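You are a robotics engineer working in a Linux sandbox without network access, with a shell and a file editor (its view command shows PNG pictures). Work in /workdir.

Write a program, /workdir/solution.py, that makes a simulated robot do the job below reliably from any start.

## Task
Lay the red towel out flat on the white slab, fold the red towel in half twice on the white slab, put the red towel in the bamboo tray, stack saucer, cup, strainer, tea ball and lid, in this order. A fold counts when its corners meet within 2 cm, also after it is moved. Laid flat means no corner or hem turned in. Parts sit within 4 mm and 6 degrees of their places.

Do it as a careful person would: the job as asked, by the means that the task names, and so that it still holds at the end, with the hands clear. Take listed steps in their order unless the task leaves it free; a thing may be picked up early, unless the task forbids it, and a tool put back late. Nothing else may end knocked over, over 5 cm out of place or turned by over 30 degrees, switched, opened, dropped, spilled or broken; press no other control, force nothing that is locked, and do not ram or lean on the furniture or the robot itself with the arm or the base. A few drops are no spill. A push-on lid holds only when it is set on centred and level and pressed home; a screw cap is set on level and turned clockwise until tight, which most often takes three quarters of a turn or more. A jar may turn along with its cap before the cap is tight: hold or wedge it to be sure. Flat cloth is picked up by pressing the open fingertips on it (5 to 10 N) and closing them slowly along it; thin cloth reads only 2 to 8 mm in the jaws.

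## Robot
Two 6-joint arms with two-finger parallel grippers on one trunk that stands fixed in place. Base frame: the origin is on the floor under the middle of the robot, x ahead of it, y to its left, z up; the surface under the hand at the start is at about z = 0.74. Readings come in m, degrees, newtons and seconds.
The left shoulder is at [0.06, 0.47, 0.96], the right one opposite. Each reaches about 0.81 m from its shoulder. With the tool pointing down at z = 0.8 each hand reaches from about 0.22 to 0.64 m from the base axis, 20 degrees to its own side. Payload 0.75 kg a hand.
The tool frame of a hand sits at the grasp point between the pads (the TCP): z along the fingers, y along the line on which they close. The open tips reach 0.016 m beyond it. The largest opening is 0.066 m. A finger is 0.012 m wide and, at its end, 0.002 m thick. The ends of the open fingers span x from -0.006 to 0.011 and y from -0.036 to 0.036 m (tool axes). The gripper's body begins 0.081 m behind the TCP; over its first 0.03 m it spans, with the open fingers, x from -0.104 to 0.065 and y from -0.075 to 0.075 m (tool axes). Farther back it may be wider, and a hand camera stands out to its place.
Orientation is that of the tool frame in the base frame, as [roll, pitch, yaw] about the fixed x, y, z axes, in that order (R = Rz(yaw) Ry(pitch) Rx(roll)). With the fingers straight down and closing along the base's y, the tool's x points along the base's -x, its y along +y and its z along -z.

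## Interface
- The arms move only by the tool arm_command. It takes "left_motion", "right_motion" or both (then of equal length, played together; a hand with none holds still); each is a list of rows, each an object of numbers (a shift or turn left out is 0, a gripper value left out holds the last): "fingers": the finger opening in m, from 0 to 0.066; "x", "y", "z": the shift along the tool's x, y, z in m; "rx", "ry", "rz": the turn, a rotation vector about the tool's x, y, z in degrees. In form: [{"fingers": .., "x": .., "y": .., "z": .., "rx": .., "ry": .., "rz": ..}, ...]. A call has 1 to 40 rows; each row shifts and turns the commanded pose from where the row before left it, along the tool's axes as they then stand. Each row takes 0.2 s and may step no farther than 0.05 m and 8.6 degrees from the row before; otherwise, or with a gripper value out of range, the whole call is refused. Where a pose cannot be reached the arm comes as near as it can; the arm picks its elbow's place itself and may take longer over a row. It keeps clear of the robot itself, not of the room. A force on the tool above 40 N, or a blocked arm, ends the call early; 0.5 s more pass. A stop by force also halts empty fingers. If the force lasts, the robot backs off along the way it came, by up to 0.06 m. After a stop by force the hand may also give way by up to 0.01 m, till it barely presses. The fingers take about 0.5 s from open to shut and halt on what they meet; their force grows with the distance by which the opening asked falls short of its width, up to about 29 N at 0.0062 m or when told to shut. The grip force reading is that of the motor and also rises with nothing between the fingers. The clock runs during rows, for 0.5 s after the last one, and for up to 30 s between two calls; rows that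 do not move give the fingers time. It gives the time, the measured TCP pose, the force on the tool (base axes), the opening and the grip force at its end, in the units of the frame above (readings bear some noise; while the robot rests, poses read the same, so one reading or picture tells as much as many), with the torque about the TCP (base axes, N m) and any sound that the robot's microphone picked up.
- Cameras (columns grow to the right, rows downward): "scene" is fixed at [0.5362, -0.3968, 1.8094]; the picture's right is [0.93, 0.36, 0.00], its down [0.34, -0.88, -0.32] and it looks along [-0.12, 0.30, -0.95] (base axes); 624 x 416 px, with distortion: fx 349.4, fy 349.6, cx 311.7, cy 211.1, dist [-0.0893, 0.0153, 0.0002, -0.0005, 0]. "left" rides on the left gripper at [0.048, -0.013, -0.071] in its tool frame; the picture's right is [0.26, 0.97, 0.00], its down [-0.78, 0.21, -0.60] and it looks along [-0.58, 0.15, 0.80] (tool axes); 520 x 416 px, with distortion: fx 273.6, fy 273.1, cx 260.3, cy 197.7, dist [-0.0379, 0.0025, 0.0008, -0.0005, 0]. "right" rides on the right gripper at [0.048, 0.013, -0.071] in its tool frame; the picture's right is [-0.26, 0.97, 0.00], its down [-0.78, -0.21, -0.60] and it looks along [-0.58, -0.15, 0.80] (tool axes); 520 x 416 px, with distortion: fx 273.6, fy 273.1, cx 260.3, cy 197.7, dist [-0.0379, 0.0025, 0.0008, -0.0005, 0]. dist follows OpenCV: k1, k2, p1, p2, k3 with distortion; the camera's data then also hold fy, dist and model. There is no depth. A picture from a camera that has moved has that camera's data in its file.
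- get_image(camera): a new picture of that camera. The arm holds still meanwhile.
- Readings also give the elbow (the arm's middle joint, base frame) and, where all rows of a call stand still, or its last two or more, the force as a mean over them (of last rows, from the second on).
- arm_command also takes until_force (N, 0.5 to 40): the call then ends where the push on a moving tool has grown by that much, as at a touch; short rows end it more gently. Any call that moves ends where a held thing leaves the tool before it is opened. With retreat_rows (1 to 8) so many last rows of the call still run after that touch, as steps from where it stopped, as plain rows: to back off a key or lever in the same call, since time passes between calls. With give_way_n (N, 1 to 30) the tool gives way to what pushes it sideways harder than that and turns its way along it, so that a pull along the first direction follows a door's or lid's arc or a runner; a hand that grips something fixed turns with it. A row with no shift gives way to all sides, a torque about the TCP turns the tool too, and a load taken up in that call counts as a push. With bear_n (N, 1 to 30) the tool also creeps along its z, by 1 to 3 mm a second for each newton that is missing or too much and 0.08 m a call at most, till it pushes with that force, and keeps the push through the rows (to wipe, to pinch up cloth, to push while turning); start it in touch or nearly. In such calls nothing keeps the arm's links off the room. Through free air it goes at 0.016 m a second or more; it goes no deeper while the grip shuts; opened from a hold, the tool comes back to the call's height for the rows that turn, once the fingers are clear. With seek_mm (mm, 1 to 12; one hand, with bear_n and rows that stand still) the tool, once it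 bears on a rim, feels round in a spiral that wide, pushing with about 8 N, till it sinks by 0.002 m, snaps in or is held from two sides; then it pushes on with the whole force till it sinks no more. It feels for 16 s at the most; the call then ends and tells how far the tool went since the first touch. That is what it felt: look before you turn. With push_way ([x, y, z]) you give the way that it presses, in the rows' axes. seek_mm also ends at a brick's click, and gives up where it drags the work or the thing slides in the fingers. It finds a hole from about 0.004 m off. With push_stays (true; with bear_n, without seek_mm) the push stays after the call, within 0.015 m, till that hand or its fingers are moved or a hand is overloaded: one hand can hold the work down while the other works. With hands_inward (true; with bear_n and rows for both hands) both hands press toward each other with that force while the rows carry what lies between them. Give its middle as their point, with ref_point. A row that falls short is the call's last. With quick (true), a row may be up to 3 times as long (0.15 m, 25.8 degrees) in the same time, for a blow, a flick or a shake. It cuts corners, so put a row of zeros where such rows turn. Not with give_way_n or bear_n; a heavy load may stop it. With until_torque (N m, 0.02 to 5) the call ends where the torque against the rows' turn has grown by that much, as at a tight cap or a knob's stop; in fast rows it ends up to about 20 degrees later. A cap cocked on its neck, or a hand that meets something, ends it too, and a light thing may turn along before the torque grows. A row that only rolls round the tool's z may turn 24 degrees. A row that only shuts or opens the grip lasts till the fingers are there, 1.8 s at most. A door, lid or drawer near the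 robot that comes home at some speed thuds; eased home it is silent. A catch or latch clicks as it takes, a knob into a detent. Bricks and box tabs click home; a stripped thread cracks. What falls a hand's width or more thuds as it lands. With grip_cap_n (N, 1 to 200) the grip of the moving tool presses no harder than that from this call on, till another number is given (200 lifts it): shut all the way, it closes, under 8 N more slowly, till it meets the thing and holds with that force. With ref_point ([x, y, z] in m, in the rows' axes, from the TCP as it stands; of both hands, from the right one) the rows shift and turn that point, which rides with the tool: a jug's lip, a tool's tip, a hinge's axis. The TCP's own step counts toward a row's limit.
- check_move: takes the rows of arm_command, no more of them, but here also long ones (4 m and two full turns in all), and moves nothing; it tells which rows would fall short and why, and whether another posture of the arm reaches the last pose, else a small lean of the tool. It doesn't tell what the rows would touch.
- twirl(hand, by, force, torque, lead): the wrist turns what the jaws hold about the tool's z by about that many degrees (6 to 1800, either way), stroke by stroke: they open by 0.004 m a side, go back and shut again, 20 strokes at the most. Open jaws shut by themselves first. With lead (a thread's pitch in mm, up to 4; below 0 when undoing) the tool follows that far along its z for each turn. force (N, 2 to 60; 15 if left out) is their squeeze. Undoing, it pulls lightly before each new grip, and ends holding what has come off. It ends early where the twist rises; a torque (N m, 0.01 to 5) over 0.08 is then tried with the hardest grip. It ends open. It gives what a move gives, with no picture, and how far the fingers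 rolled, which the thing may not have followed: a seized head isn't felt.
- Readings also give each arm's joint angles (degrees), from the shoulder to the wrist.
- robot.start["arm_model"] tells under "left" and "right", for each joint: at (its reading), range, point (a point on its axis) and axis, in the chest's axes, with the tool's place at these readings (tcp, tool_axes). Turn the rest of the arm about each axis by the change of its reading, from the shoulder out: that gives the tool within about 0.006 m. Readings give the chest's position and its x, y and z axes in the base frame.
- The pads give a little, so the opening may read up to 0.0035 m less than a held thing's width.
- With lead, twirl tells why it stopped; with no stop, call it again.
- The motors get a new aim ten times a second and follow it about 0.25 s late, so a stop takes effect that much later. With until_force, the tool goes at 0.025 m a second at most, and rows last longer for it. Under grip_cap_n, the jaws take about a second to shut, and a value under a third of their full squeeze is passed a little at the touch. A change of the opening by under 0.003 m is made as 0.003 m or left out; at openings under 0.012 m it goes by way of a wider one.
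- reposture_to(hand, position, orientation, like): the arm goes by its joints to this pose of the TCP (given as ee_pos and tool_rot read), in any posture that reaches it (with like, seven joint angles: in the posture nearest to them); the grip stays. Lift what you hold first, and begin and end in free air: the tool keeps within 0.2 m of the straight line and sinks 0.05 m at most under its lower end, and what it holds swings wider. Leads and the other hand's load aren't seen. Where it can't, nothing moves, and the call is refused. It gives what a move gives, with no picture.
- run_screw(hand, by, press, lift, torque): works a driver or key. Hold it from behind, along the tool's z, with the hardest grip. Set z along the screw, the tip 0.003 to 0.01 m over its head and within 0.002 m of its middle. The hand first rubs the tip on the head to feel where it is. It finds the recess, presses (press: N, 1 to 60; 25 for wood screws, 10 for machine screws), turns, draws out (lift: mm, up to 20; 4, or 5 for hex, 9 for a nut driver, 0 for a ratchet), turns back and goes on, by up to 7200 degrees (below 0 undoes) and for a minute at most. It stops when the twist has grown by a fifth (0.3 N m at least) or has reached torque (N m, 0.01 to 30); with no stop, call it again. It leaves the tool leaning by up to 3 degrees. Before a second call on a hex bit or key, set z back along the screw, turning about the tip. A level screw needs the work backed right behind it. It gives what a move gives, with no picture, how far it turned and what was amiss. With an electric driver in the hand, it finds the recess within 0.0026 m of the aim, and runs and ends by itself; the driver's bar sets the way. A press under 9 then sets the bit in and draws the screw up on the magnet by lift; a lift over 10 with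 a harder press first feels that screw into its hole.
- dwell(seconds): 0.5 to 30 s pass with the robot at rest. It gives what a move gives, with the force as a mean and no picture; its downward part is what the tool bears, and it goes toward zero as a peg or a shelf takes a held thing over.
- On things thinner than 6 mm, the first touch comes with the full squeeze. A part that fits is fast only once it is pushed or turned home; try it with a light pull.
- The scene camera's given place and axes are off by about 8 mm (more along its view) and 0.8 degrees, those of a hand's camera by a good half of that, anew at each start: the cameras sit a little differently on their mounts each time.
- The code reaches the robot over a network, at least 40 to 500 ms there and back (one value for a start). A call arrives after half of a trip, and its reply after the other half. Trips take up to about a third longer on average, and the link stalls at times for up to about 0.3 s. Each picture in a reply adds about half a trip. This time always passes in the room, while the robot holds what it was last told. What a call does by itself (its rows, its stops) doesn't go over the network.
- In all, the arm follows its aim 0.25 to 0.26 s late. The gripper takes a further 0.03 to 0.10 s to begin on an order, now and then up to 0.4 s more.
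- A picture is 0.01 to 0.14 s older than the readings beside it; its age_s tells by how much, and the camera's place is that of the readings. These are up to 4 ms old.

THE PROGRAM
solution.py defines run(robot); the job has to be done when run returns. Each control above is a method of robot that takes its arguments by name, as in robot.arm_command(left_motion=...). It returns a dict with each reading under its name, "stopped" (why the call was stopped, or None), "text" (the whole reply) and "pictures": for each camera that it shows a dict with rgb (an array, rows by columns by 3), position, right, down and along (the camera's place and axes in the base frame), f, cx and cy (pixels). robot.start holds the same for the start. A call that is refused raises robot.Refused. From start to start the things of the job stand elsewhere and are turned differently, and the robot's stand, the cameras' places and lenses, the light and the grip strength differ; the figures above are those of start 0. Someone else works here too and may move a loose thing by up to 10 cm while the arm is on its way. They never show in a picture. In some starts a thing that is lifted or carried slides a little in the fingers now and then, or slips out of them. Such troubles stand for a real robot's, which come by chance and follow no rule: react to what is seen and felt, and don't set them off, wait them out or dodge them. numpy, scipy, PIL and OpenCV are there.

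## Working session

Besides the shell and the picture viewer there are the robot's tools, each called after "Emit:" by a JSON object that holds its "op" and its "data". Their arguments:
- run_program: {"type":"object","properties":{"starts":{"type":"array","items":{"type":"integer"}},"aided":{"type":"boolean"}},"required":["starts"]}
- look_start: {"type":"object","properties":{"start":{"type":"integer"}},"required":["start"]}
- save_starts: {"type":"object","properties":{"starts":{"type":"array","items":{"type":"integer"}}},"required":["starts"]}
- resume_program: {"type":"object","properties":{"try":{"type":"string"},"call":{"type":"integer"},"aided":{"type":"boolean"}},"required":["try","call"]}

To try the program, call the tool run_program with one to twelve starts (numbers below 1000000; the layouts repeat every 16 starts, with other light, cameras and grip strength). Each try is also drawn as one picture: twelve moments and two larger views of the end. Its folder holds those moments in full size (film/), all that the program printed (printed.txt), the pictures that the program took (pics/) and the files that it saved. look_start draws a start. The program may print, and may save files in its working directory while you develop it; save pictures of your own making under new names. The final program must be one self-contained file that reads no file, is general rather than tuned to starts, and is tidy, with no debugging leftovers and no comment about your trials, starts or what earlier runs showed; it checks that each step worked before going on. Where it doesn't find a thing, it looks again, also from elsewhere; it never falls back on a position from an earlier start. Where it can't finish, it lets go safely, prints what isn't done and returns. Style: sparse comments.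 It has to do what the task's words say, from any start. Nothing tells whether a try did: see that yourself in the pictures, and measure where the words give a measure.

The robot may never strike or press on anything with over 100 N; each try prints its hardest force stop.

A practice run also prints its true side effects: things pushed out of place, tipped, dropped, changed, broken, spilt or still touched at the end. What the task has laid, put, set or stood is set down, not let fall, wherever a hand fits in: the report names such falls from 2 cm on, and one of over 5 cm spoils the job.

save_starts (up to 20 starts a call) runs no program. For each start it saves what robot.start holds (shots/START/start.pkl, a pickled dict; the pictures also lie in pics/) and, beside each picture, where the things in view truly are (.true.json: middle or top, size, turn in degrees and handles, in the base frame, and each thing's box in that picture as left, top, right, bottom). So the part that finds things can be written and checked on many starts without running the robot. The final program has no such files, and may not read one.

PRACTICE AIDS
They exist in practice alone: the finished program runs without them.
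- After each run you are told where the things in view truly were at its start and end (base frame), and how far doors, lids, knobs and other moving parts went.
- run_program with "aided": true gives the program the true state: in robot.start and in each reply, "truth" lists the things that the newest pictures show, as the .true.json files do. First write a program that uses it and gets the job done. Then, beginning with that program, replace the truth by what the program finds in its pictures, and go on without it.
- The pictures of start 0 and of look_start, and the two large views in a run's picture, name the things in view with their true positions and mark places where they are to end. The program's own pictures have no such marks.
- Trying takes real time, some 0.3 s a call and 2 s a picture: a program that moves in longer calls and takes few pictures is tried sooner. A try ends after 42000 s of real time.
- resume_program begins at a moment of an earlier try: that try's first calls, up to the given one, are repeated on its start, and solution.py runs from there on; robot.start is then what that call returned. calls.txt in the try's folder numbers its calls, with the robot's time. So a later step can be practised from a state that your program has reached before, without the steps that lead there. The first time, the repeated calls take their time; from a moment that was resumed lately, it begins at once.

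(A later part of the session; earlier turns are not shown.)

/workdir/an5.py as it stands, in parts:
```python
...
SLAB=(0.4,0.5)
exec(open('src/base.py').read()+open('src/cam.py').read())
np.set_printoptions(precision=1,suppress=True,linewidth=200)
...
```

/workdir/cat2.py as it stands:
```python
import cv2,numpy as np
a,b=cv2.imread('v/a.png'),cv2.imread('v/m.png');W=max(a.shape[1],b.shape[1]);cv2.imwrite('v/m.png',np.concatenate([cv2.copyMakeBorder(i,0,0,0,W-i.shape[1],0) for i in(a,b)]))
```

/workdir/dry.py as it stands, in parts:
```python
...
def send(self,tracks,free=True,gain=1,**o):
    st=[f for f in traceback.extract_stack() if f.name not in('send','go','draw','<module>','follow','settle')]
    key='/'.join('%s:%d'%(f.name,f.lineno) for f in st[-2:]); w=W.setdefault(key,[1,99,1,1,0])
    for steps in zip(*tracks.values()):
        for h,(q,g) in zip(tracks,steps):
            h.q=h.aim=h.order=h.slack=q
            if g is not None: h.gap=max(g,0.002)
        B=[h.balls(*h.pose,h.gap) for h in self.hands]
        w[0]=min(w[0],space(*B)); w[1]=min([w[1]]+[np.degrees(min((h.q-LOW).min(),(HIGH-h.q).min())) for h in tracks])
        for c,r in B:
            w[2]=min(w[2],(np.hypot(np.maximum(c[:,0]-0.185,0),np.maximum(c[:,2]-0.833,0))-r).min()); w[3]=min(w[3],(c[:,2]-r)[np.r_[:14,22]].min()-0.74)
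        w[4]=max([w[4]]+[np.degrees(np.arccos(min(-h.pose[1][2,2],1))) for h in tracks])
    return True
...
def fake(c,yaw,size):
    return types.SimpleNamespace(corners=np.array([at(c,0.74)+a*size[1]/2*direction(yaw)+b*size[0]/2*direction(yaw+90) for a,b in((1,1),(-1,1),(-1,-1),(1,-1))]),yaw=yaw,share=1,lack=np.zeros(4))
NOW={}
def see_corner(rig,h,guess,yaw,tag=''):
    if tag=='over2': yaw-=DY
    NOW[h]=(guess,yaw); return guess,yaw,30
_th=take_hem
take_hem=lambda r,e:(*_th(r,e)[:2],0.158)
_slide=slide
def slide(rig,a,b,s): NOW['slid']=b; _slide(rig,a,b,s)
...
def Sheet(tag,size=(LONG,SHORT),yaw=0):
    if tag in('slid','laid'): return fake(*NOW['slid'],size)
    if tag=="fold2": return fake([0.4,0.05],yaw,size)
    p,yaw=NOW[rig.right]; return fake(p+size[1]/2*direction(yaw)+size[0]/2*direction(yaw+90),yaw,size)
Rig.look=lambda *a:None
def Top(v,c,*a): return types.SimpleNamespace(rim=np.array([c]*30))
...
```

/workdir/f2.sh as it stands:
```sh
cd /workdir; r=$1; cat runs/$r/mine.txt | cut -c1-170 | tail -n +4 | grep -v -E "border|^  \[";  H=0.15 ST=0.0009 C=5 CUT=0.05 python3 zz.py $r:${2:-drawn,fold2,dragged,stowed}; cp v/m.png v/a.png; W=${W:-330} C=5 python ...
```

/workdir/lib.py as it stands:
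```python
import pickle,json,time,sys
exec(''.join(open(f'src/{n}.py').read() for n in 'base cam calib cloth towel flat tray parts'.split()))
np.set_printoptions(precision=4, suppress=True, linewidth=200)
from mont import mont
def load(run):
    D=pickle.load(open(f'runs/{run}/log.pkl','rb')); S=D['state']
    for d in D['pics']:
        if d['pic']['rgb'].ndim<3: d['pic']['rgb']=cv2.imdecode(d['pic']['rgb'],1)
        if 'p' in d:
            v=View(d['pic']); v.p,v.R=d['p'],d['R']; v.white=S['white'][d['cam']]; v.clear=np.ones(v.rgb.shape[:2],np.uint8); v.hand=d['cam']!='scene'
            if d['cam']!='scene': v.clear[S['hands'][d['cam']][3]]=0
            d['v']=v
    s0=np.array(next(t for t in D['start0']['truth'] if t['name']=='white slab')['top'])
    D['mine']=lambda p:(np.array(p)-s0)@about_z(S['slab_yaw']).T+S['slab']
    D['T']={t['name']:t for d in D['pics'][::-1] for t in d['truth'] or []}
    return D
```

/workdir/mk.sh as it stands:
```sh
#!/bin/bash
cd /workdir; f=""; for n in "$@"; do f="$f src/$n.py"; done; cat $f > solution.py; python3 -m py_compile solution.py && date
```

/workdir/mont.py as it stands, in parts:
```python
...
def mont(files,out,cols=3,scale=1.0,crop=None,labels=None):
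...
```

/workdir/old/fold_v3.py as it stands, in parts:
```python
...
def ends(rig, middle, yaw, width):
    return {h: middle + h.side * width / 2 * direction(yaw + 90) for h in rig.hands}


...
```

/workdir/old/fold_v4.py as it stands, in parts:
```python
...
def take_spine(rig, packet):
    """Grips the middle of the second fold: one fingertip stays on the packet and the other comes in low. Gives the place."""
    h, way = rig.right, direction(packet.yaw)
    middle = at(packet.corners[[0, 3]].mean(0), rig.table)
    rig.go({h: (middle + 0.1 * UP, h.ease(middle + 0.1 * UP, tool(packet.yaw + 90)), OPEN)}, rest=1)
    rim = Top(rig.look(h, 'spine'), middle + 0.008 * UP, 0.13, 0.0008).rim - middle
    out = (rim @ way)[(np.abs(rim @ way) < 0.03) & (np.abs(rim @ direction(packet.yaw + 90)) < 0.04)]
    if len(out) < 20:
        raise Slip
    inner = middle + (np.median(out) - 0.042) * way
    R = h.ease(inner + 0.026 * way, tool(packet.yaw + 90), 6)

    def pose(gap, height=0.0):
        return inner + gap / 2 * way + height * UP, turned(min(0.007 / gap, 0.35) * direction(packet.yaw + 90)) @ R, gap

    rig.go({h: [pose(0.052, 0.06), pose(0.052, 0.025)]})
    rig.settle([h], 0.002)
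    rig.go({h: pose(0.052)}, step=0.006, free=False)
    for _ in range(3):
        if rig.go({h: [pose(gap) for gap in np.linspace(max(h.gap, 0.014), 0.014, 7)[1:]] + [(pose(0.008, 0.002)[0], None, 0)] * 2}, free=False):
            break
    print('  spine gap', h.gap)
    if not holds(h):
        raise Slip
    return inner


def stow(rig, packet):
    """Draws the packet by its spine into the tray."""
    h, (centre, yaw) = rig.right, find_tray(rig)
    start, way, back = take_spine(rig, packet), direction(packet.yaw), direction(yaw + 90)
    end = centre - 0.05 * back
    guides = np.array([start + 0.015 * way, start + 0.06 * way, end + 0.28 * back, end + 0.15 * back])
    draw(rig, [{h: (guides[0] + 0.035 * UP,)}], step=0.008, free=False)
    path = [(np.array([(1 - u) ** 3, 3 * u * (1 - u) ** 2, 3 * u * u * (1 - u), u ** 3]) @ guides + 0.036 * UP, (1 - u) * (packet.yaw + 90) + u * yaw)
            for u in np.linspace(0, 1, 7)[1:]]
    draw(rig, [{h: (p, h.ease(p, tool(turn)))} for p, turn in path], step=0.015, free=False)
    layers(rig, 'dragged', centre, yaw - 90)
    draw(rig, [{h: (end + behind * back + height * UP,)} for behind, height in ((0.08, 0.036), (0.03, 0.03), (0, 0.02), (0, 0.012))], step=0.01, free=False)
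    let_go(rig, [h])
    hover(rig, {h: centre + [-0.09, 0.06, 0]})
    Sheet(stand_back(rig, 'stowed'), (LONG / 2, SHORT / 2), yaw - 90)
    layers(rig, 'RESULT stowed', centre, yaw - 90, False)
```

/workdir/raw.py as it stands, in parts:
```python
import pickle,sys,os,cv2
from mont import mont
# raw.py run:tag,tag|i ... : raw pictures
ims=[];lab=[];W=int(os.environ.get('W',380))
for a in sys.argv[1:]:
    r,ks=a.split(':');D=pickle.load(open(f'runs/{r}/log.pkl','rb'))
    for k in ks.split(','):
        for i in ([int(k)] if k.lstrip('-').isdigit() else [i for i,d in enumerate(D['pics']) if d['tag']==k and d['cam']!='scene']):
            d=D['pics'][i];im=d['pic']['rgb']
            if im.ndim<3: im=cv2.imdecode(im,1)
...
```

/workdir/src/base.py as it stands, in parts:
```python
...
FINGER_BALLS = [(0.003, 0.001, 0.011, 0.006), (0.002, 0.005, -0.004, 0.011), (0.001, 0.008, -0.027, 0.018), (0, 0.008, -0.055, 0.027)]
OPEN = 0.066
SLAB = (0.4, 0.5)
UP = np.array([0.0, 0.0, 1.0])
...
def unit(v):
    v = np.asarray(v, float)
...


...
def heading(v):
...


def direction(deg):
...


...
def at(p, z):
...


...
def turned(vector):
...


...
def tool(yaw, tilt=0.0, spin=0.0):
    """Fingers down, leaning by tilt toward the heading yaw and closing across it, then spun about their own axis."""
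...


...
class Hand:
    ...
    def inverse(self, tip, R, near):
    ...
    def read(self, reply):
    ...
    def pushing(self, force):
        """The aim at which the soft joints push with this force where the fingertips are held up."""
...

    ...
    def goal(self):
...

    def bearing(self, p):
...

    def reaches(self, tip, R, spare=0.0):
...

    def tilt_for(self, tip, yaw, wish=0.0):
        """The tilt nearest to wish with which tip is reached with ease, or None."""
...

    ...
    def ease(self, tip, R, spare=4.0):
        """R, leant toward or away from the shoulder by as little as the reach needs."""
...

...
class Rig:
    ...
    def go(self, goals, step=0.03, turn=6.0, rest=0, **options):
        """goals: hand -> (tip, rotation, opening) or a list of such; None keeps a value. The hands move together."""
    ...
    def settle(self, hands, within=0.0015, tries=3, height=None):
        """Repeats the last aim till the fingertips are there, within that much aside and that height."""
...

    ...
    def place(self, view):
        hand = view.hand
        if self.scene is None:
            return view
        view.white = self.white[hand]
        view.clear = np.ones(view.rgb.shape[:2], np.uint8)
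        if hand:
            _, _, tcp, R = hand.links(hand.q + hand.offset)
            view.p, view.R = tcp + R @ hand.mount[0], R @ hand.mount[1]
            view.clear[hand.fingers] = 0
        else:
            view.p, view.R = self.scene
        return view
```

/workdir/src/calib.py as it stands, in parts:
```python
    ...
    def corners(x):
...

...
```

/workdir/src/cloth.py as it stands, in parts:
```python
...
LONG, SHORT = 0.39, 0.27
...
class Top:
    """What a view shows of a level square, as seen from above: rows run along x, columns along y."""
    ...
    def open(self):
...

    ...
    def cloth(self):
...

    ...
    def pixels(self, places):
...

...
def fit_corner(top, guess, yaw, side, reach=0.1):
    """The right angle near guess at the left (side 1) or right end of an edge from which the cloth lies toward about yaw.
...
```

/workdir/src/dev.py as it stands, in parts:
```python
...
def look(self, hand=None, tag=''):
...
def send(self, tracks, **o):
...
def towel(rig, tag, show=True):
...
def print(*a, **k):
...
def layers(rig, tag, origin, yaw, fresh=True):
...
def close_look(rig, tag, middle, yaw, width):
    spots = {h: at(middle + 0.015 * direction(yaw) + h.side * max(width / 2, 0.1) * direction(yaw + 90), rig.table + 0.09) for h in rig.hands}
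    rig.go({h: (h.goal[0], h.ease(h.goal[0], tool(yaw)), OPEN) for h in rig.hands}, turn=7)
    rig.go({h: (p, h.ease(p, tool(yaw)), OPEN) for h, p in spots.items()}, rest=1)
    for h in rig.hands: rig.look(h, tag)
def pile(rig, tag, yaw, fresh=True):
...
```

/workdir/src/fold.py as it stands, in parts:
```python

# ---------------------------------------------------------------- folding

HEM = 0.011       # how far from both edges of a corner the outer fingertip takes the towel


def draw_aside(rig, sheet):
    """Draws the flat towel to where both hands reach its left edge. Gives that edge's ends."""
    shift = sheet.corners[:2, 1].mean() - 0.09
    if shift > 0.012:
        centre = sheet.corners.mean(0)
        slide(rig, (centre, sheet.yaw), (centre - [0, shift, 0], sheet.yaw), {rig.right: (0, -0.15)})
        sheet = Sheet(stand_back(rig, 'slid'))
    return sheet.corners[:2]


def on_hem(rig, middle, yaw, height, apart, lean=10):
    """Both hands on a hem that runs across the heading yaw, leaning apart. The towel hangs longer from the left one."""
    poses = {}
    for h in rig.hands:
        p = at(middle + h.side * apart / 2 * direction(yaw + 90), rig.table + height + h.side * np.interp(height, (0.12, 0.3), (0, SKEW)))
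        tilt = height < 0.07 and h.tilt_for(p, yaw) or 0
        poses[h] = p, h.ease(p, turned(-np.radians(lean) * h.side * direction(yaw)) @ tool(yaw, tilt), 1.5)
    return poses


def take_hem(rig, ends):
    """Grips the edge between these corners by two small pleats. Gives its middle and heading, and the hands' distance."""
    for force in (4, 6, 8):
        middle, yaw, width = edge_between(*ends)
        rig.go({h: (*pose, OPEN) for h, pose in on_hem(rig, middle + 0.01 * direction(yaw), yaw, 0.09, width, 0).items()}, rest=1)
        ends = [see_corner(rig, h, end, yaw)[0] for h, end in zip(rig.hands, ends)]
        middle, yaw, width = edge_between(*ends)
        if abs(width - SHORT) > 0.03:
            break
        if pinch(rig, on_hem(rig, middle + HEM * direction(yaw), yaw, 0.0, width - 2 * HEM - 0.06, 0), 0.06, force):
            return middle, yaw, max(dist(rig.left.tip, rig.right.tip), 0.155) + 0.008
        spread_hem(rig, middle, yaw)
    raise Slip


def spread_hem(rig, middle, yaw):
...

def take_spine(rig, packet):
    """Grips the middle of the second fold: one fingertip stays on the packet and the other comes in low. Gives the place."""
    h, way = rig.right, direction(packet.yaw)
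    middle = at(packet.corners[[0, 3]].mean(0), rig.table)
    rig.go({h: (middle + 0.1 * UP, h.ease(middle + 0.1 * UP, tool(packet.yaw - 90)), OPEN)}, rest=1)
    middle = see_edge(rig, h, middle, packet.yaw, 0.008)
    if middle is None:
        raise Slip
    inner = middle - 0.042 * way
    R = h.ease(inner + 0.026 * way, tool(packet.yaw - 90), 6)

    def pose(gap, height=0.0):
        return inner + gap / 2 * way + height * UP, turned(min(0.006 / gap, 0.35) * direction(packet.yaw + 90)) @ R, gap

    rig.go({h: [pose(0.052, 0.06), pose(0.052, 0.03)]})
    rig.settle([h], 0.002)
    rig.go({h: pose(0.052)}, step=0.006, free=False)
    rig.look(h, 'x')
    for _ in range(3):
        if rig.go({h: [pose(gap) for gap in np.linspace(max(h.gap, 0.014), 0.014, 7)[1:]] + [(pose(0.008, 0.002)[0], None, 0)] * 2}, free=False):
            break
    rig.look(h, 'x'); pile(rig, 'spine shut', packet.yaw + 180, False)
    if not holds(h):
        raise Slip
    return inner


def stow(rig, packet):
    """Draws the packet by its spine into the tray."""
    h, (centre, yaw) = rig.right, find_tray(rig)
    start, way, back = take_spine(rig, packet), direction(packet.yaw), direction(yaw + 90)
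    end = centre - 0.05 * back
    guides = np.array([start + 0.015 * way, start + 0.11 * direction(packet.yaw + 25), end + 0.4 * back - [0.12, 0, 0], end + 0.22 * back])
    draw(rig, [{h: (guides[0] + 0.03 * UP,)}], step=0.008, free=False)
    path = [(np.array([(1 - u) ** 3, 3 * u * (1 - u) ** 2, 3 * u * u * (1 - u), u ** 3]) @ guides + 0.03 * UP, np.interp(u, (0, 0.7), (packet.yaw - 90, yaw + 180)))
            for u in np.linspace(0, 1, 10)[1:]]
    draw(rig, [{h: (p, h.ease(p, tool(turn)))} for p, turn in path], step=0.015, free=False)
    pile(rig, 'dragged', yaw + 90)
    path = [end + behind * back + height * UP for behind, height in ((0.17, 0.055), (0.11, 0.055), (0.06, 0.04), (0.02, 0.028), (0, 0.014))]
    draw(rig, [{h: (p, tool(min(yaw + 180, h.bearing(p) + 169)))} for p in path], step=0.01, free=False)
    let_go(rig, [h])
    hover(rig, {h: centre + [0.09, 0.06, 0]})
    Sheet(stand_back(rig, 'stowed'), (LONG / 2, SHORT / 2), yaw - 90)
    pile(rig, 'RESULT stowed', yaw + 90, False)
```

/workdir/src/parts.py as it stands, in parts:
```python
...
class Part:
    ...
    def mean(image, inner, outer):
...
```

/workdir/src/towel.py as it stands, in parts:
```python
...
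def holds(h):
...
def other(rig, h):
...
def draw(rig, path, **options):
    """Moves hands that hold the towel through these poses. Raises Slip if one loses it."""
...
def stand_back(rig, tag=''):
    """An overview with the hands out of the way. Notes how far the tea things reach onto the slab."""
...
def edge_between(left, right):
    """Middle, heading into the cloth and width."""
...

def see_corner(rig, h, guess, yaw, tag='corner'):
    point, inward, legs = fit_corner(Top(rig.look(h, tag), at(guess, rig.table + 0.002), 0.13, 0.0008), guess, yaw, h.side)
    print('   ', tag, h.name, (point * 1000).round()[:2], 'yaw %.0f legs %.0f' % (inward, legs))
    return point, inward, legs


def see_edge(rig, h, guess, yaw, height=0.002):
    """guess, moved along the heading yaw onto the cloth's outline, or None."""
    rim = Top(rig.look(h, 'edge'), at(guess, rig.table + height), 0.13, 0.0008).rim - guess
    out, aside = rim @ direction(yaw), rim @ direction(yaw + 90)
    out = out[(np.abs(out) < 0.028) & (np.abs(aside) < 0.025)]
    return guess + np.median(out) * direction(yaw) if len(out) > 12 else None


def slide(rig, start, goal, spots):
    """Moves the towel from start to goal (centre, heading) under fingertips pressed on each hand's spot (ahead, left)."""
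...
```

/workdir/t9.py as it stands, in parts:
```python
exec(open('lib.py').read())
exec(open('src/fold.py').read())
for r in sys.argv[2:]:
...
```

View /workdir/v/m.png

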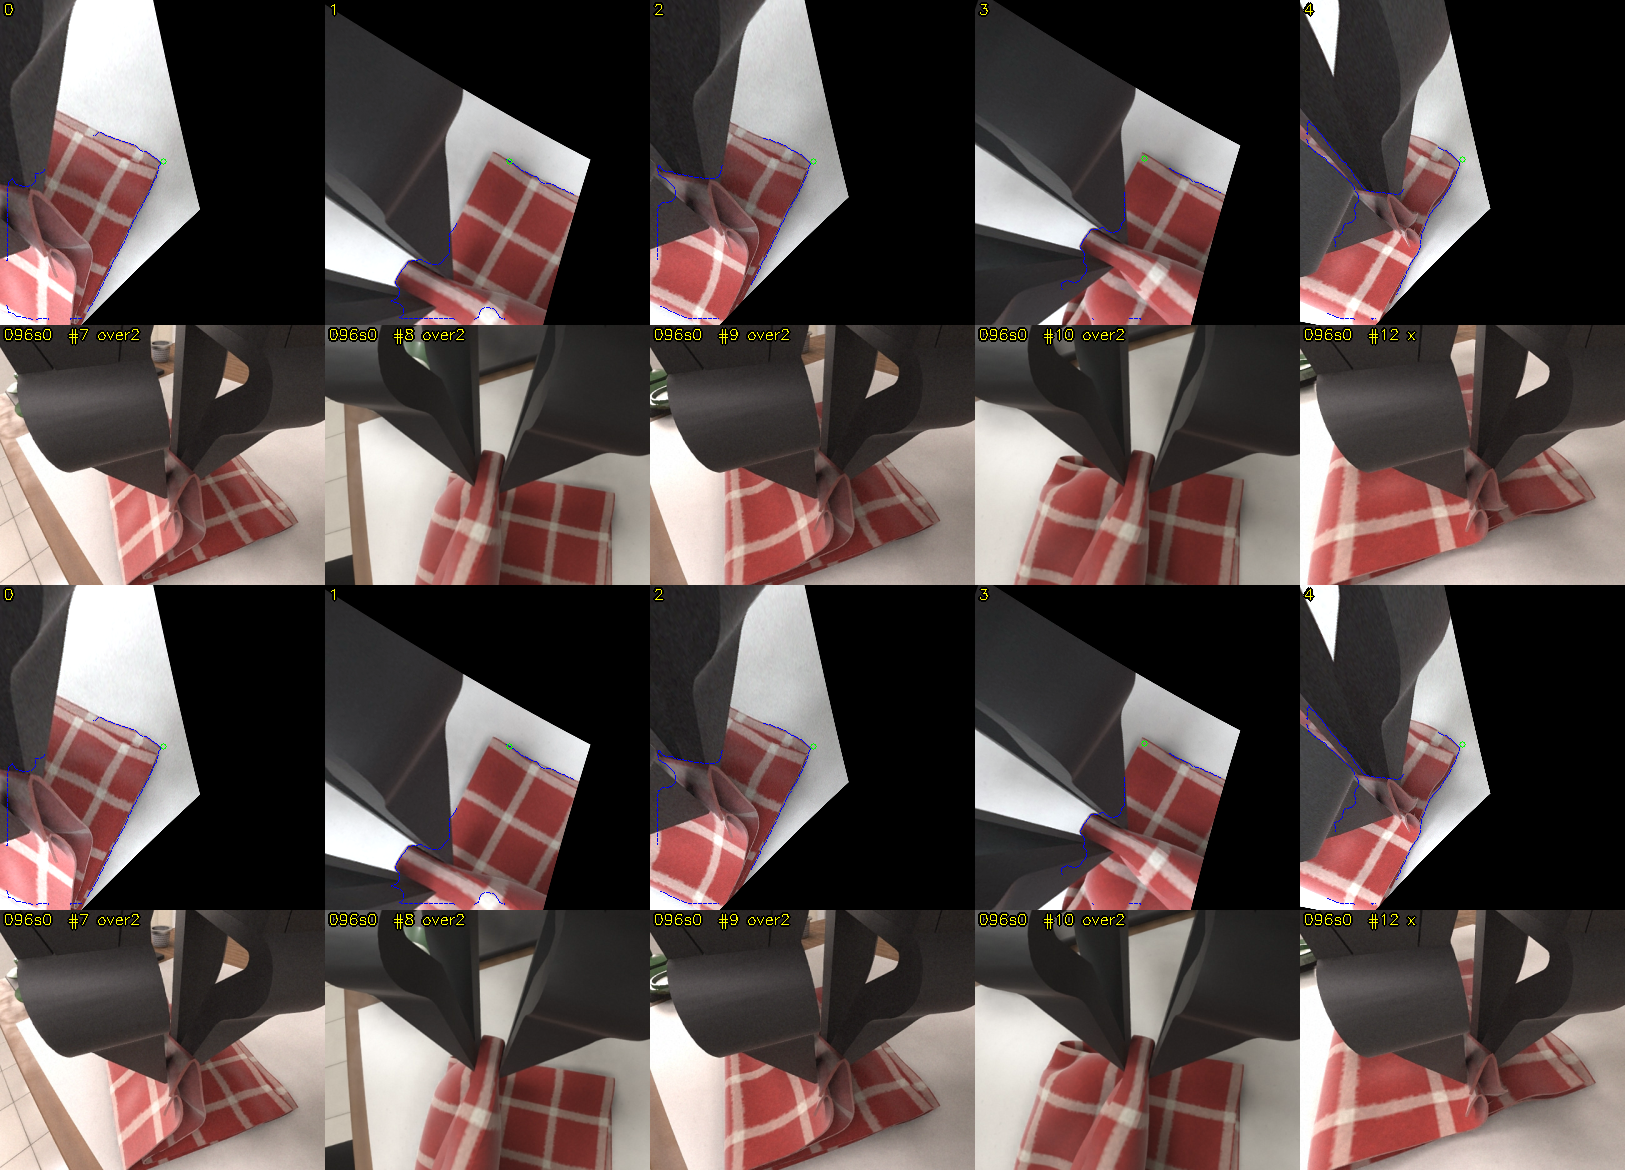

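```bash
cd /workdir; cp src/fold.py old/fold_v5.py; python3 - <<'E'
s=open('src/fold.py').read()
b=s.index('def take_spine')
new='''

# ---------------------------------------------------------------- folding

PLEAT = 0.046       # how much of the towel goes into a pleat at its edge
V = dict(f1=(3, 5), f2=(4, 3), d1=0.001, d2=0.002, shift=0.008, end1=0.0, end2=0.0)


class Edge:
    """An edge of the towel, pleated by both hands near its ends. One of them, eye, looks along it from outside.

    middle lies between the hands, and yaw is the heading from there into the cloth."""

    def __init__(self, rig, ends, eye, insets):
        self.rig, self.eye, self.insets = rig, eye, insets
        self.aim_at(ends)
        rig.go({h: (*pose, OPEN) for h, pose in self.poses(0.01, 0.08).items()}, rest=1)
        self.aim_at([see_corner(rig, h, end, self.yaw)[0] for h, end in zip(rig.hands, ends)])

    def aim_at(self, ends):
        middle, self.yaw, self.width = edge_between(*ends)
        self.apart, out = self.width - sum(self.insets), self.eye.side * direction(self.yaw + 90)
        self.middle = at(middle, self.rig.table) + (self.insets[1] - self.insets[0]) / 2 * out
        self.tilts = {}
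        for h in self.rig.hands:
            wish = 6 if h is self.eye else -22 * (self.apart < 0.19)
            tilts = [h.tilt_for(self.spot(h, ahead, 0), heading(-out), wish) for ahead in (0.02, PLEAT)]
            self.tilts[h] = max([wish] + [min(t, 20) for t in tilts if t is not None])

    def spot(self, h, ahead, height):
        return self.middle + ahead * direction(self.yaw) + h.side * self.apart / 2 * direction(self.yaw + 90) + height * UP

    def poses(self, ahead, height, roll=0.0):
        """The jaws stand across the edge, rolled forward by roll or by as much more as the reach needs."""
        far = other(self.rig, self.eye)
        for roll in np.radians(np.arange(roll, 50)):
            poses = {h: (self.spot(h, ahead, height), turned(roll * direction(self.yaw - 90)) @ tool(self.yaw - 90 * self.eye.side, tilt))
                     for h, tilt in self.tilts.items()}
            if far.reaches(*poses[far], 3):
                break
        return {h: (p, h.ease(p, R, 1)) for h, (p, R) in poses.items()}

    def take(self, thickness, forces):
        """The inner fingertips hold the cloth down while the outer ones push its edge in along the table."""
        rig = self.rig

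        def poses(gap, height=0.0):
            return self.poses(PLEAT + 0.007 - gap / 2, height, np.degrees(thickness / gap))

        rig.go({h: [(*poses(0.06, height)[h], 0.06) for height in (0.05, 0.018)] for h in rig.hands})
        rig.settle(rig.hands, 0.002)
        rig.go(poses(0.06, 0.001), step=0.005, free=False)
        for _ in range(4):
            tracks, first = {h: [] for h in rig.hands}, max(h.gap for h in rig.hands)
            for gap in np.linspace(first, 0.014, int(first / 0.008) + 1):
                for (h, pose), force in zip(poses(gap).items(), forces):
                    h.aim = h.inverse(*pose, h.aim + h.offset) - h.offset
                    tracks[h].append((h.pushing(force * (0.5 * direction(self.yaw) - UP)), gap))
            if rig.send(tracks, free=False):
                break
        for h in rig.hands: print('   pleat', h.name, self.tilts[h], h.gap, ((h.tip - poses(0.014)[h][0]) @ np.array([direction(self.yaw), direction(self.yaw + 90), UP]).T * 1000).round(1), h.force); rig.look(h, 'x')
        for _ in range(3):
            if rig.go({h: [(*pose, 0)] * 2 for h, pose in poses(0.01).items()}, free=False):
                break
        layers(rig, 'taken', self.middle, self.yaw)
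        return all(holds(h) for h in rig.hands)

    def lead(self, path, step):
        """Along a path of (way ahead of middle, height)."""
        draw(self.rig, [self.poses(*point) for point in path], step=step, rest=1, free=False)

    def swing(self, middle, yaw, height, step):
        """Takes the hands to this middle and heading."""
        start, first, path = at((self.rig.left.goal[0] + self.rig.right.goal[0]) / 2, middle[2]), self.yaw, []
        for share in (0.25, 0.5, 0.75, 1):
            self.middle, self.yaw = start + share * (middle - start), first + min(1.3 * share, 1) * (yaw - first)
            path.append(self.poses(0, height))
        draw(self.rig, path, step=step, rest=2, free=False)

    def bring_over(self, legs):
        """Moves the edge over to the opposite one, looking after each leg where that lies. True if its corner shows."""
        eye = self.eye
        for leg in legs:
            self.lead(leg, 0.012)
            half, inward = self.apart / 2 + self.insets[0] - 0.002, self.yaw - 90 * eye.side
            corner, _, seen = see_corner(self.rig, eye, self.middle - half * direction(inward), inward, 'over')
            beyond = see_edge(self.rig, other(self.rig, eye), corner + (self.width - 0.03) * direction(inward), self.yaw)
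            if seen > 15:
                inward = inward if beyond is None else heading(beyond - corner)
                self.middle, self.yaw = corner + half * direction(inward), inward + 90 * eye.side
            layers(self.rig, 'over %.0f' % self.yaw, self.middle, self.yaw, False)
        return seen > 15

    def lay(self, shift, extra):
        """Sets the edge down, shifted to the left by that much, lets the pleats spring open and pats them flat."""
        self.middle = self.middle + shift * direction(self.yaw + 90) + extra * direction(self.yaw)
        self.lead([(-PLEAT - 0.003, 0.02), (-PLEAT, 0.012)], 0.008)
        layers(self.rig, 'down', self.middle, self.yaw)
        for path in [(0, 0.012, 0.012, 0), (0, 0.014, 0.03, 4), (0, 0.018, 0.05, 9), (0, 0.03, 0.05, 0)], [(0.022, 0.03, 0.024, 0), (0.022, 0.004, 0.024, 0), (0.022, 0.06, 0.024, 0)]:
            self.rig.go({h: [(*self.poses(ahead + gap / 2 - PLEAT - 0.006, height, roll)[h], gap) for ahead, height, gap, roll in path]
                         for h in self.rig.hands}, step=0.008, free=False)
            layers(self.rig, 'opened', self.middle, self.yaw); [self.rig.look(h, 'x') for h in self.rig.hands]


def draw_aside(rig, sheet):
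    """Draws the flat towel to where both hands reach its left edge. Gives that edge's ends."""
    shift = np.minimum([0.28, 0.08, 0] - at(sheet.corners[1], 0), 0)
    if np.linalg.norm(shift) > 0.008:
        centre = sheet.corners.mean(0)
        slide(rig, (centre, sheet.yaw), (centre + shift, sheet.yaw), {rig.right: 0.15 * unit(shift - [0, 0.03, 0])[:2]})
        sheet = Sheet(stand_back(rig, 'slid'))
    return sheet.corners[:2]


def first_fold(rig, sheet):
    """Lifts the towel by a short edge, lays its other half down at a slant, and turns the held half over onto that."""
    edge = Edge(rig, draw_aside(rig, sheet), rig.right, (0.022, 0.022))
    if abs(edge.width - SHORT) > 0.03 or not edge.take(V['d1'], V['f1']):
        raise Slip
    edge.lead([(0.048, 0.025), (0.065, 0.09), (0.09, 0.2), (0.11, 0.385)], 0.02)
    for _ in range(3):
        tail, yaw = at([0.52, np.clip(rig.border - 0.25, -0.1, -0.05)], rig.table), -35.0
        edge.swing(tail - 0.01 * direction(yaw), yaw, 0.385, 0.02)
        edge.middle = tail
        layers(rig, 'hang', tail, yaw)
        for leg in [(-0.01, 0.35), (-0.04, 0.315), (-0.09, 0.28)], [(-0.145, 0.235), (-0.18, 0.18)]:
            edge.lead(leg, 0.016)
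            layers(rig, 'land', tail, yaw)
        if edge.bring_over([[(-0.175, 0.135), (-0.12, 0.095)], [(-0.075, 0.06)], [(-0.054, 0.03)]]):
            break
        edge.lead([(-0.1, 0.2), (-0.06, 0.385)], 0.025)
    else:
        raise Slip
    edge.lay(V['shift'], V['end1'])
    sheet = Sheet(stand_back(rig, 'fold1'), (LONG / 2, SHORT), edge.yaw + 90)
    layers(rig, 'RESULT fold1', edge.middle, edge.yaw, False)
    if abs(sheet.share - 1.03) > 0.1 or np.abs(sheet.lack).max() > 0.025:
        raise Slip
    return sheet


def second_fold(rig, sheet):
    """Draws the towel near by one side and turns that over onto the other."""
    edge = Edge(rig, sheet.corners[1:3], rig.right, (0.028, 0.018))
    if abs(edge.width - LONG / 2) > 0.025 or not edge.take(V['d2'], V['f2']):
        raise Slip
    edge.lead([(0.048, 0.025, 4)], 0.012)
    tail, yaw = at([0.455, -0.03], rig.table), 30.0
    edge.swing(tail - 0.218 * direction(yaw), yaw, 0.036, 0.012)
    edge.middle = tail + 0.015 * direction(yaw + 90)
    if not edge.bring_over([[(-0.195, 0.062), (-0.15, 0.085)], [(-0.1, 0.078)], [(-0.066, 0.052)], [(-0.052, 0.028)]]):
        raise Slip
    edge.lay(0, V['end2'])
    sheet = Sheet(stand_back(rig, 'fold2'), (LONG / 2, SHORT / 2), edge.yaw - 180)
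    pile(rig, 'RESULT fold2', edge.yaw, False)
    if abs(sheet.share - 1) > 0.2 or np.abs(sheet.lack).max() > 0.035:
        raise Slip
    return sheet


'''
open('src/fold.py','w').write(new+s[b:])
E
```

```text
(no output)
```

```bash
cd /workdir && cat src/calib.py
```

```text
def robust_fit(misses, z, scale, rounds=2):
    """Gauss-Newton on misses(z) with outliers played down; z is in units of its prior spread."""
    for _ in range(rounds):
        r = misses(z)
        J = np.array([(misses(z + 1e-3 * e) - r) / 1e-3 for e in np.eye(len(z))]).T
        w = 1 / (scale ** 2 + r ** 2)
        z = z - np.linalg.solve(J.T @ (J * w[:, None]) + np.eye(len(z)), J.T @ (w * r) + z)
    return z


def some(indices, most):
    return indices[np.linspace(0, len(indices) - 1, min(len(indices), most)).astype(int)]


def finger_lines():
    """Outline of the open fingers' ends in tool axes, as the hand camera sees it."""
    lines = [((14.0, 14.7, -14.0), (7.9, 1.9, 16.0)), ((8.35, 0, 15.8), (-2.2, 0, 15.9)), ((-2.2, 0, 15.9), (-11.9, 2.7, -14.0))]
    return [[(np.array(p) / 1000 + [0, OPEN / 2, 0]) * [1, side, 1] for p in line[::side]] for side in (-1, 1) for line in lines]


def calibrate(rig, scene, shots):
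    """Fits joint offsets, camera mounts and the slab's place to the slab's edges and the fingers' outline."""
    found = find_slab(scene, rig.table)
    if found is None:
        raise Trouble('the white slab was not found')
    arm = np.r_[0.015, 0.008, 0.008, 0.035, 0.02, 0.05, [0.007] * 3, [0.006] * 3, 0.3, [0.003] * 3]
    prior = np.r_[0.03, 0.03, 0.03, 0.01, 0.0005, 0.0005, [0.01] * 3, [0.015] * 3, 0.3, arm, arm]
    own = {rig.left: slice(13, 29), rig.right: slice(29, 45)}
    mounts, outlines = {}, {}
    for h in rig.hands:
        view, q = next((v, q) for v, q in shots if v.hand is h)
        _, _, tcp, R = h.links(q)
        mounts[h] = (R.T @ (view.p - tcp), R.T @ view.R)
        backdrop = np.max([v.rgb.max(2) for v, _ in shots if v.hand is h], 0).astype(np.float32)
        points, normals = edge_points(cv2.GaussianBlur(backdrop, (0, 0), 1.0), 15)
        outlines[h] = (view, view.sights(points), -normals)
    sources = [(v, q, (v, v.sights(e[0]), e[1])) for v, q in [(scene, None)] + shots for e in [slab_edges(v)]]

    def mount(x, h):
        return mounts[h][0] + x[own[h]][6:9], turned(x[own[h]][9:12]) @ mounts[h][1]

    def corners(x):
        return rectangle(found[0] + x[:2], found[1] + x[2], SLAB + x[4:6], rig.table + x[3])

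    def cases(x):
        """Camera place and axes, the edge shift of its optics, the lines it sees and its edge points."""
        c = corners(x)
        sides = list(zip(c, np.roll(c, -1, 0)))
        for view, q, edges in sources:
            if q is None:
                yield view.p + x[6:9], turned(x[9:12]) @ view.R, x[12], sides, edges
            else:
                y, (p, R) = x[own[view.hand]], mount(x, view.hand)
                _, _, tcp, Rt = view.hand.links(q + y[:6])
                yield tcp + y[13:] + Rt @ p, Rt @ R, y[12], sides, edges
        for h in rig.hands:
            yield *mount(x, h), 0.0, FINGER, outlines[h]

    z = np.zeros(len(prior))
    for gate, scale in ((45, 10), (25, 5), (12, 2), (5, 1), (2.5, 0.6), (1.5, 0.5)):
        picks = []
        for k, (p, R, _, lines, (view, sights, normals)) in enumerate(cases(z * prior)):
            picks.append([])
            for j, (a, b) in enumerate(lines):
                miss, normal = off_line(p, R, sights, a, b)
                rays = sights @ R.T
                across = np.cross(rays, np.cross(b - a, a - p))
                along = (across @ (p - a)) / (across @ (b - a) + 1e-12)
                fits = np.nonzero((np.abs(miss) * view.f < gate) & (normals @ normal > 0.95) & (along > 0.04) & (along < 0.96))[0]
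                if len(fits) >= 8 and (k < len(sources) or gate < 20):
                    picks[-1].append((j, sights[some(fits, 20 if k < len(sources) else 8)]))

        def misses(z):
            return np.concatenate([off_line(p, R, sights, *lines[j])[0] * edges[0].f - shift
                                   for (p, R, shift, lines, edges), pick in zip(cases(z * prior), picks) for j, sights in pick])

        z = robust_fit(misses, z, scale)
    x, left = z * prior, misses(z)
    for h in rig.hands:
        seen = sum(len(pick) for (v, _, _), pick in zip(sources, picks) if v.hand is h)
        if seen < 10 or np.median(np.abs(left)) > 0.5:
            raise Trouble('the cameras could not be matched to the slab')
    for h in rig.hands:
        h.offset, h.shift, h.mount = x[own[h]][:6], x[own[h]][13:], mount(x, h)
    for h in (None, *rig.hands):
        views = [v for v, _, _ in sources if v.hand is h]
        whites = [sample(v.rgb.astype(np.float32), points + 5 * normals) for v in views for points, normals in [slab_edges(v)]]
        rig.white[h] = np.median(np.concatenate(whites), 0)
    for h in rig.hands:
        dark = np.max([v.rgb.max(2) for v, _ in shots if v.hand is h], 0) < 0.5 * rig.white[h].max()
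        parts = ndimage.label(dark)[0]
        h.fingers = ndimage.binary_dilation(ndimage.binary_fill_holes(np.isin(parts, parts[-1]) & dark), iterations=4)
    rig.scene = (scene.p + x[6:9], turned(x[9:12]) @ scene.R)
    scene.p, scene.R = rig.scene
    rig.slab, rig.slab_yaw = corners(x).mean(0), found[1] + x[2]
    rig.table = rig.slab[2]
    rig.report = (x, left, [len(p) for p in picks])


FINGER = finger_lines()
SURVEY = [(0.26, 0.22, 1.08, -20, 0), (0.52, 0.24, 1.02, -125, 0), (0.33, 0.17, 0.93, -45, 0),
          (0.36, 0.30, 1.03, -50, -18), (0.42, 0.15, 1.0, -80, 25), (0.27, 0.20, 1.0, 15, 0)]


def park(rig, hands=None):
    goals = {h: ([0.27, 0.5 * h.side, 1.03], tool(0), OPEN) for h in hands or rig.hands}
    if any(np.linalg.norm(h.tip - goal[0]) > 0.03 for h, goal in goals.items()):
        rig.go(goals)


def survey(rig):
    park(rig)
    scene, shots = rig.look(), []
    for x, y, z, yaw, tilt in SURVEY:
        rig.go({h: ([x, y * h.side, z], tool(yaw * h.side, tilt)) for h in rig.hands}, rest=1)
        shots += [(rig.look(h), h.q) for h in rig.hands]
    calibrate(rig, scene, shots)
    return scene, shots
```

```bash
cd /workdir && cat > /tmp/t.py <<'E'
exec(open('lib.py').read())
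D=load('096_start0'); ims=[]; raws=[]
SHUT=np.array([(x, s * y, z) for s in (-1, 1) for xs, y, z in (((-2, 9), 4, 16), ((-12, 14), 17, -14), ((-30, 20), 42, -45)) for x in xs]) / 1000
for i,d in enumerate(D['pics']):
    if d['tag']=='over2' or i==12:
        t=next(t for t in d['truth'] if t['name']=='red towel'); c=D['mine'](t['own_corners'])
        g=at(c[2],D['state']['table']+0.002)
        if d['cam']=='left': g=g+0.195*direction(66)
        v=d['v']; mp,mR=D['state']['hands'][d['cam']][2]; R=v.R@mR.T; tcp=v.p-R@mp
        v.clear[:]=1; cv2.fillConvexPoly(v.clear,cv2.convexHull(v.pixels(tcp+SHUT@R.T).astype(np.int32)),0)
        raw=v.rgb.copy(); raw[v.clear==0,1]+=60; raws.append(cv2.resize(raw[::-1,::-1,::-1],(325,260)))
        top=Top(v,g,0.13,0.0008)
        im=np.ascontiguousarray(np.clip(top.rgb*225,0,255).astype(np.uint8)[...,::-1])
        for p in top.pixels(top.rim).astype(int): im[p[1],p[0]]=(255,0,0)
        r=fit_corner(top,g,60,-1) if d['cam']=='right' else fit_corner(top,g,-120,1)
        print(i,d['cam'],((r[0]-g)*1000).round(),r[1:])
        cv2.circle(im,tuple(int(v) for v in top.pixels(r[0])),3,(0,255,0),1); ims.append(im[::-1,::-1])
mont(ims+raws,'v/m.png',5,1)
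E
python3 /tmp/t.py
```

```text
7 right [ 1. -0.  0.] (np.int64(64), np.float64(55.05436736547749))
8 left [ 7. -5.  0.] (np.int64(-120), np.float64(38.980732126922696))
9 right [ 1. -0.  0.] (np.int64(64), np.float64(52.37521230960248))
10 left [ 8. -6.  0.] (np.int64(-122), np.float64(18.33260699020963))
12 right [-1. -1.  0.] (np.int64(58), np.float64(37.89796836837219))
```

View /workdir/v/m.png

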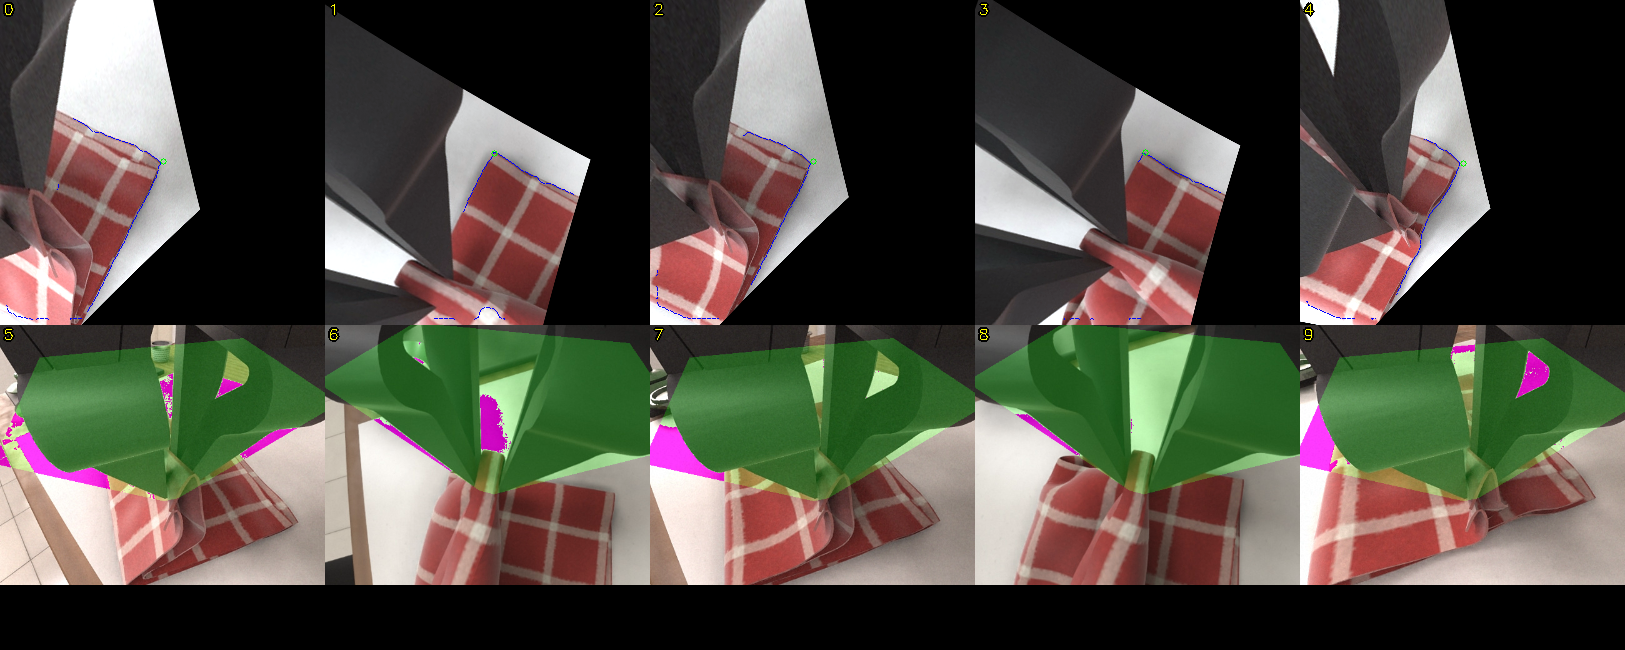

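```bash
cd /workdir && python3 - <<'E'
s=open('src/base.py').read()
s=s.replace("OPEN = 0.066\n","SHUT_FINGERS = np.array([(x, s * y, z) for s in (-1, 1) for xs, y, z in (((-2, 9), 4, 16), ((-12, 14), 17, -14), ((-28, 26), 42, -45)) for x in xs]) / 1000\nOPEN = 0.066\n",1)
s=s.replace("            view.clear[hand.fingers] = 0\n","""            if hand.gap > 0.02:
                view.clear[hand.fingers] = 0
            else:
                cv2.fillConvexPoly(view.clear, cv2.convexHull(view.pixels(tcp + SHUT_FINGERS @ R.T).astype(np.int32)), 0)
""")
open('src/base.py','w').write(s)
s=open('src/fold.py').read()
s=s.replace('''        self.apart, out = self.width - sum(self.insets), self.eye.side * direction(self.yaw + 90)
        self.middle = at(middle, self.rig.table) + (self.insets[1] - self.insets[0]) / 2 * out
''','''        self.apart = self.width - sum(self.insets)
        self.middle = at(middle, self.rig.table) + (self.insets[1] - self.insets[0]) / 2 * direction(self.yaw + 90)
''').replace("heading(-out), wish)","self.yaw - 90 * self.eye.side, wish)")
a=s.index('    def bring_over'); b=s.index('    def lay(')
s=s[:a]+'''    def bring_over(self, legs):
        """Moves the edge over to the opposite one, looking after each leg where that lies. True if its corners showed."""
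        ends, seen = {h: self.middle + h.side * self.width / 2 * direction(self.yaw + 90) for h in self.rig.hands}, set()
        for leg in legs:
            self.lead(leg, 0.012)
            for h, end in ends.items():
                ends[h], _, clear = see_corner(self.rig, h, end, self.yaw - 90 * h.side, 'over')
                if clear > 20:
                    seen.add(h)
                else:
                    ends[h] = end + (see_edge(self.rig, h, end - 0.025 * h.side * direction(self.yaw + 90), self.yaw) or 0) * direction(self.yaw)
            _, self.yaw, width = edge_between(*ends.values())
            self.middle = at(ends[self.rig.right], self.rig.table) + (self.insets[1] + self.apart / 2) * direction(self.yaw + 90)
            layers(self.rig, 'over %.0f %.0f' % (self.yaw, width * 1000), self.middle, self.yaw, False)
        return len(seen) == 2 and abs(width - self.width) < 0.02

'''+s[b:]
s=s.replace("Edge(rig, sheet.corners[1:3], rig.right, (0.028, 0.018))","Edge(rig, sheet.corners[1:3], rig.left, (0.018, 0.028))").replace("f2=(4, 3)","f2=(3, 4)")
s=s.replace("tool(packet.yaw - 90)","tool(packet.yaw + 90)").replace('''    middle = see_edge(rig, h, middle, packet.yaw, 0.008)
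    if middle is None:
        raise Slip
    inner = middle - 0.042 * way''','''    out = see_edge(rig, h, middle, packet.yaw, 0.008)
    if out is None:
        raise Slip
    inner = middle + (out - 0.042) * way''')
s=s.replace("start + 0.11 * direction(packet.yaw + 25), end + 0.4 * back - [0.12, 0, 0], end + 0.22 * back]","start + 0.06 * direction(packet.yaw + 25), end + 0.32 * back - [0.02, 0, 0], end + 0.22 * back]")
s=s.replace("(packet.yaw - 90, yaw + 180)))","(packet.yaw + 90, yaw)))").replace("tool(min(yaw + 180, h.bearing(p) + 169))","tool(yaw)").replace("centre + [0.09, 0.06, 0]","centre + [-0.09, 0.06, 0]")
open('src/fold.py','w').write(s)
s=open('src/towel.py').read()
s=s.replace('''"""guess, moved along the heading yaw onto the cloth's outline, or None."""''','''"""How far from guess the cloth's outline lies toward the heading yaw, or None."""''').replace("return guess + np.median(out) * direction(yaw) if","return float(np.median(out)) if")
open('src/towel.py','w').write(s)
s=open('dry.py').read()
a=s.index('def see_corner'); b=s.index('_slide=slide')
s=s[:a]+'''def see_corner(rig,h,guess,yaw,tag=''):
    NOW[h]=guess; return guess,yaw,30
'''+s[b:]
a=s.index('    if tag=="fold2"'); b=s.index('Rig.look=')
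s=s[:a]+'''    m,y,w=edge_between(NOW[rig.left],NOW[rig.right]); return fake(m-(0.0975 if tag=='fold1' else 0.0675)*direction(y),yaw,size)
'''+s[b:]
s=s.replace("'follow','settle'","'lead','settle'")
open('dry.py','w').write(s)
E
python3 dry.py 2>&1 | grep -v -E "lay_out" | head -50
```

```text
== 0.448 -0.02 0.24
  first_fold:1282                            apart 25 joint 3.3 stand 39 low 64 tilt 54
  first_fold:1285/swing:1238                 apart 35 joint 0.9 stand 285 low 381 tilt 54
  first_fold:1289                            apart 36 joint 3.2 stand 146 low 231 tilt 52
  second_fold:1311/swing:1238                apart 29 joint 16.5 stand 10 low 85 tilt 22
== 0.448 0.03 0.145
  first_fold:1282                            apart 25 joint 3.3 stand 39 low 64 tilt 54
  first_fold:1285/swing:1238                 apart 33 joint 0.7 stand 280 low 370 tilt 59
  first_fold:1289                            apart 36 joint 3.4 stand 146 low 231 tilt 57
  first_fold:1296/lay:1262                   apart 36 joint 3.1 stand 130 low 30 tilt 40
  second_fold:1311/swing:1238                apart 29 joint 12.2 stand 10 low 85 tilt 22
== 0.448 0.08 0.2
  first_fold:1282                            apart 25 joint 3.3 stand 39 low 64 tilt 54
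  first_fold:1285/swing:1238                 apart 35 joint 0.9 stand 285 low 381 tilt 54
  first_fold:1289                            apart 36 joint 3.2 stand 146 low 231 tilt 52
  second_fold:1311/swing:1238                apart 29 joint 16.5 stand 10 low 85 tilt 22
== 0.498 -0.07 0.23
  stand_back:33/park:519                     apart 68 joint 13.0 stand 107 low 106 tilt 36
  first_fold:1282                            apart 26 joint 3.6 stand 44 low 64 tilt 54
  first_fold:1285/swing:1238                 apart 33 joint 0.2 stand 268 low 367 tilt 61
  first_fold:1289                            apart 36 joint 3.2 stand 146 low 231 tilt 59
  first_fold:1296/lay:1262                   apart 36 joint 3.0 stand 114 low 17 tilt 46
  second_fold:1311/swing:1238                apart 34 joint 10.4 stand 8 low 85 tilt 22
== 0.498 0.03 0.24
  first_fold:1282                            apart 26 joint 3.6 stand 44 low 64 tilt 54
  first_fold:1285/swing:1238                 apart 36 joint 0.9 stand 285 low 381 tilt 54
  first_fold:1289                            apart 36 joint 3.2 stand 146 low 231 tilt 52
  second_fold:1311/swing:1238                apart 29 joint 16.5 stand 10 low 85 tilt 22
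```

```bash
cd /workdir && python3 - <<'E'
s=open('src/fold.py').read()
s=s.replace("[(0.048, 0.025), (0.065, 0.09), (0.09, 0.2), (0.11, 0.385)]","[(0.048, 0.025), (0.062, 0.09), (0.075, 0.2), (0.075, 0.375)]")
s=s.replace("at([0.52, np.clip(rig.border - 0.25, -0.1, -0.05)], rig.table)","at([0.51, np.clip(rig.border - 0.23, -0.07, -0.04)], rig.table)")
s=s.replace("edge.swing(tail - 0.01 * direction(yaw), yaw, 0.385, 0.02)","edge.swing(tail - 0.025 * direction(yaw), yaw, 0.375, 0.02)").replace("[(-0.01, 0.35), (-0.04, 0.315), (-0.09, 0.28)]","[(-0.025, 0.35), (-0.05, 0.315), (-0.095, 0.275)]").replace("(-0.06, 0.385)]","(-0.06, 0.375)]")
open('src/fold.py','w').write(s)
E
sed -i 's/python3 zz.py/rm -f v\/m.png v\/a.png; H=0.16 ST=0.001 C=6 CUT=0.05 python3 zz.py/; s/C=5 python3 raw.py $r:x,hover/C=6 python3 raw.py $r:${3:-x,over,hover}/' f2.sh; echo "dict()" > variant.txt; ./mk.sh base cam calib cloth dev towel flat tray fold e46
```

```text
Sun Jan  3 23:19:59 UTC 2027
```

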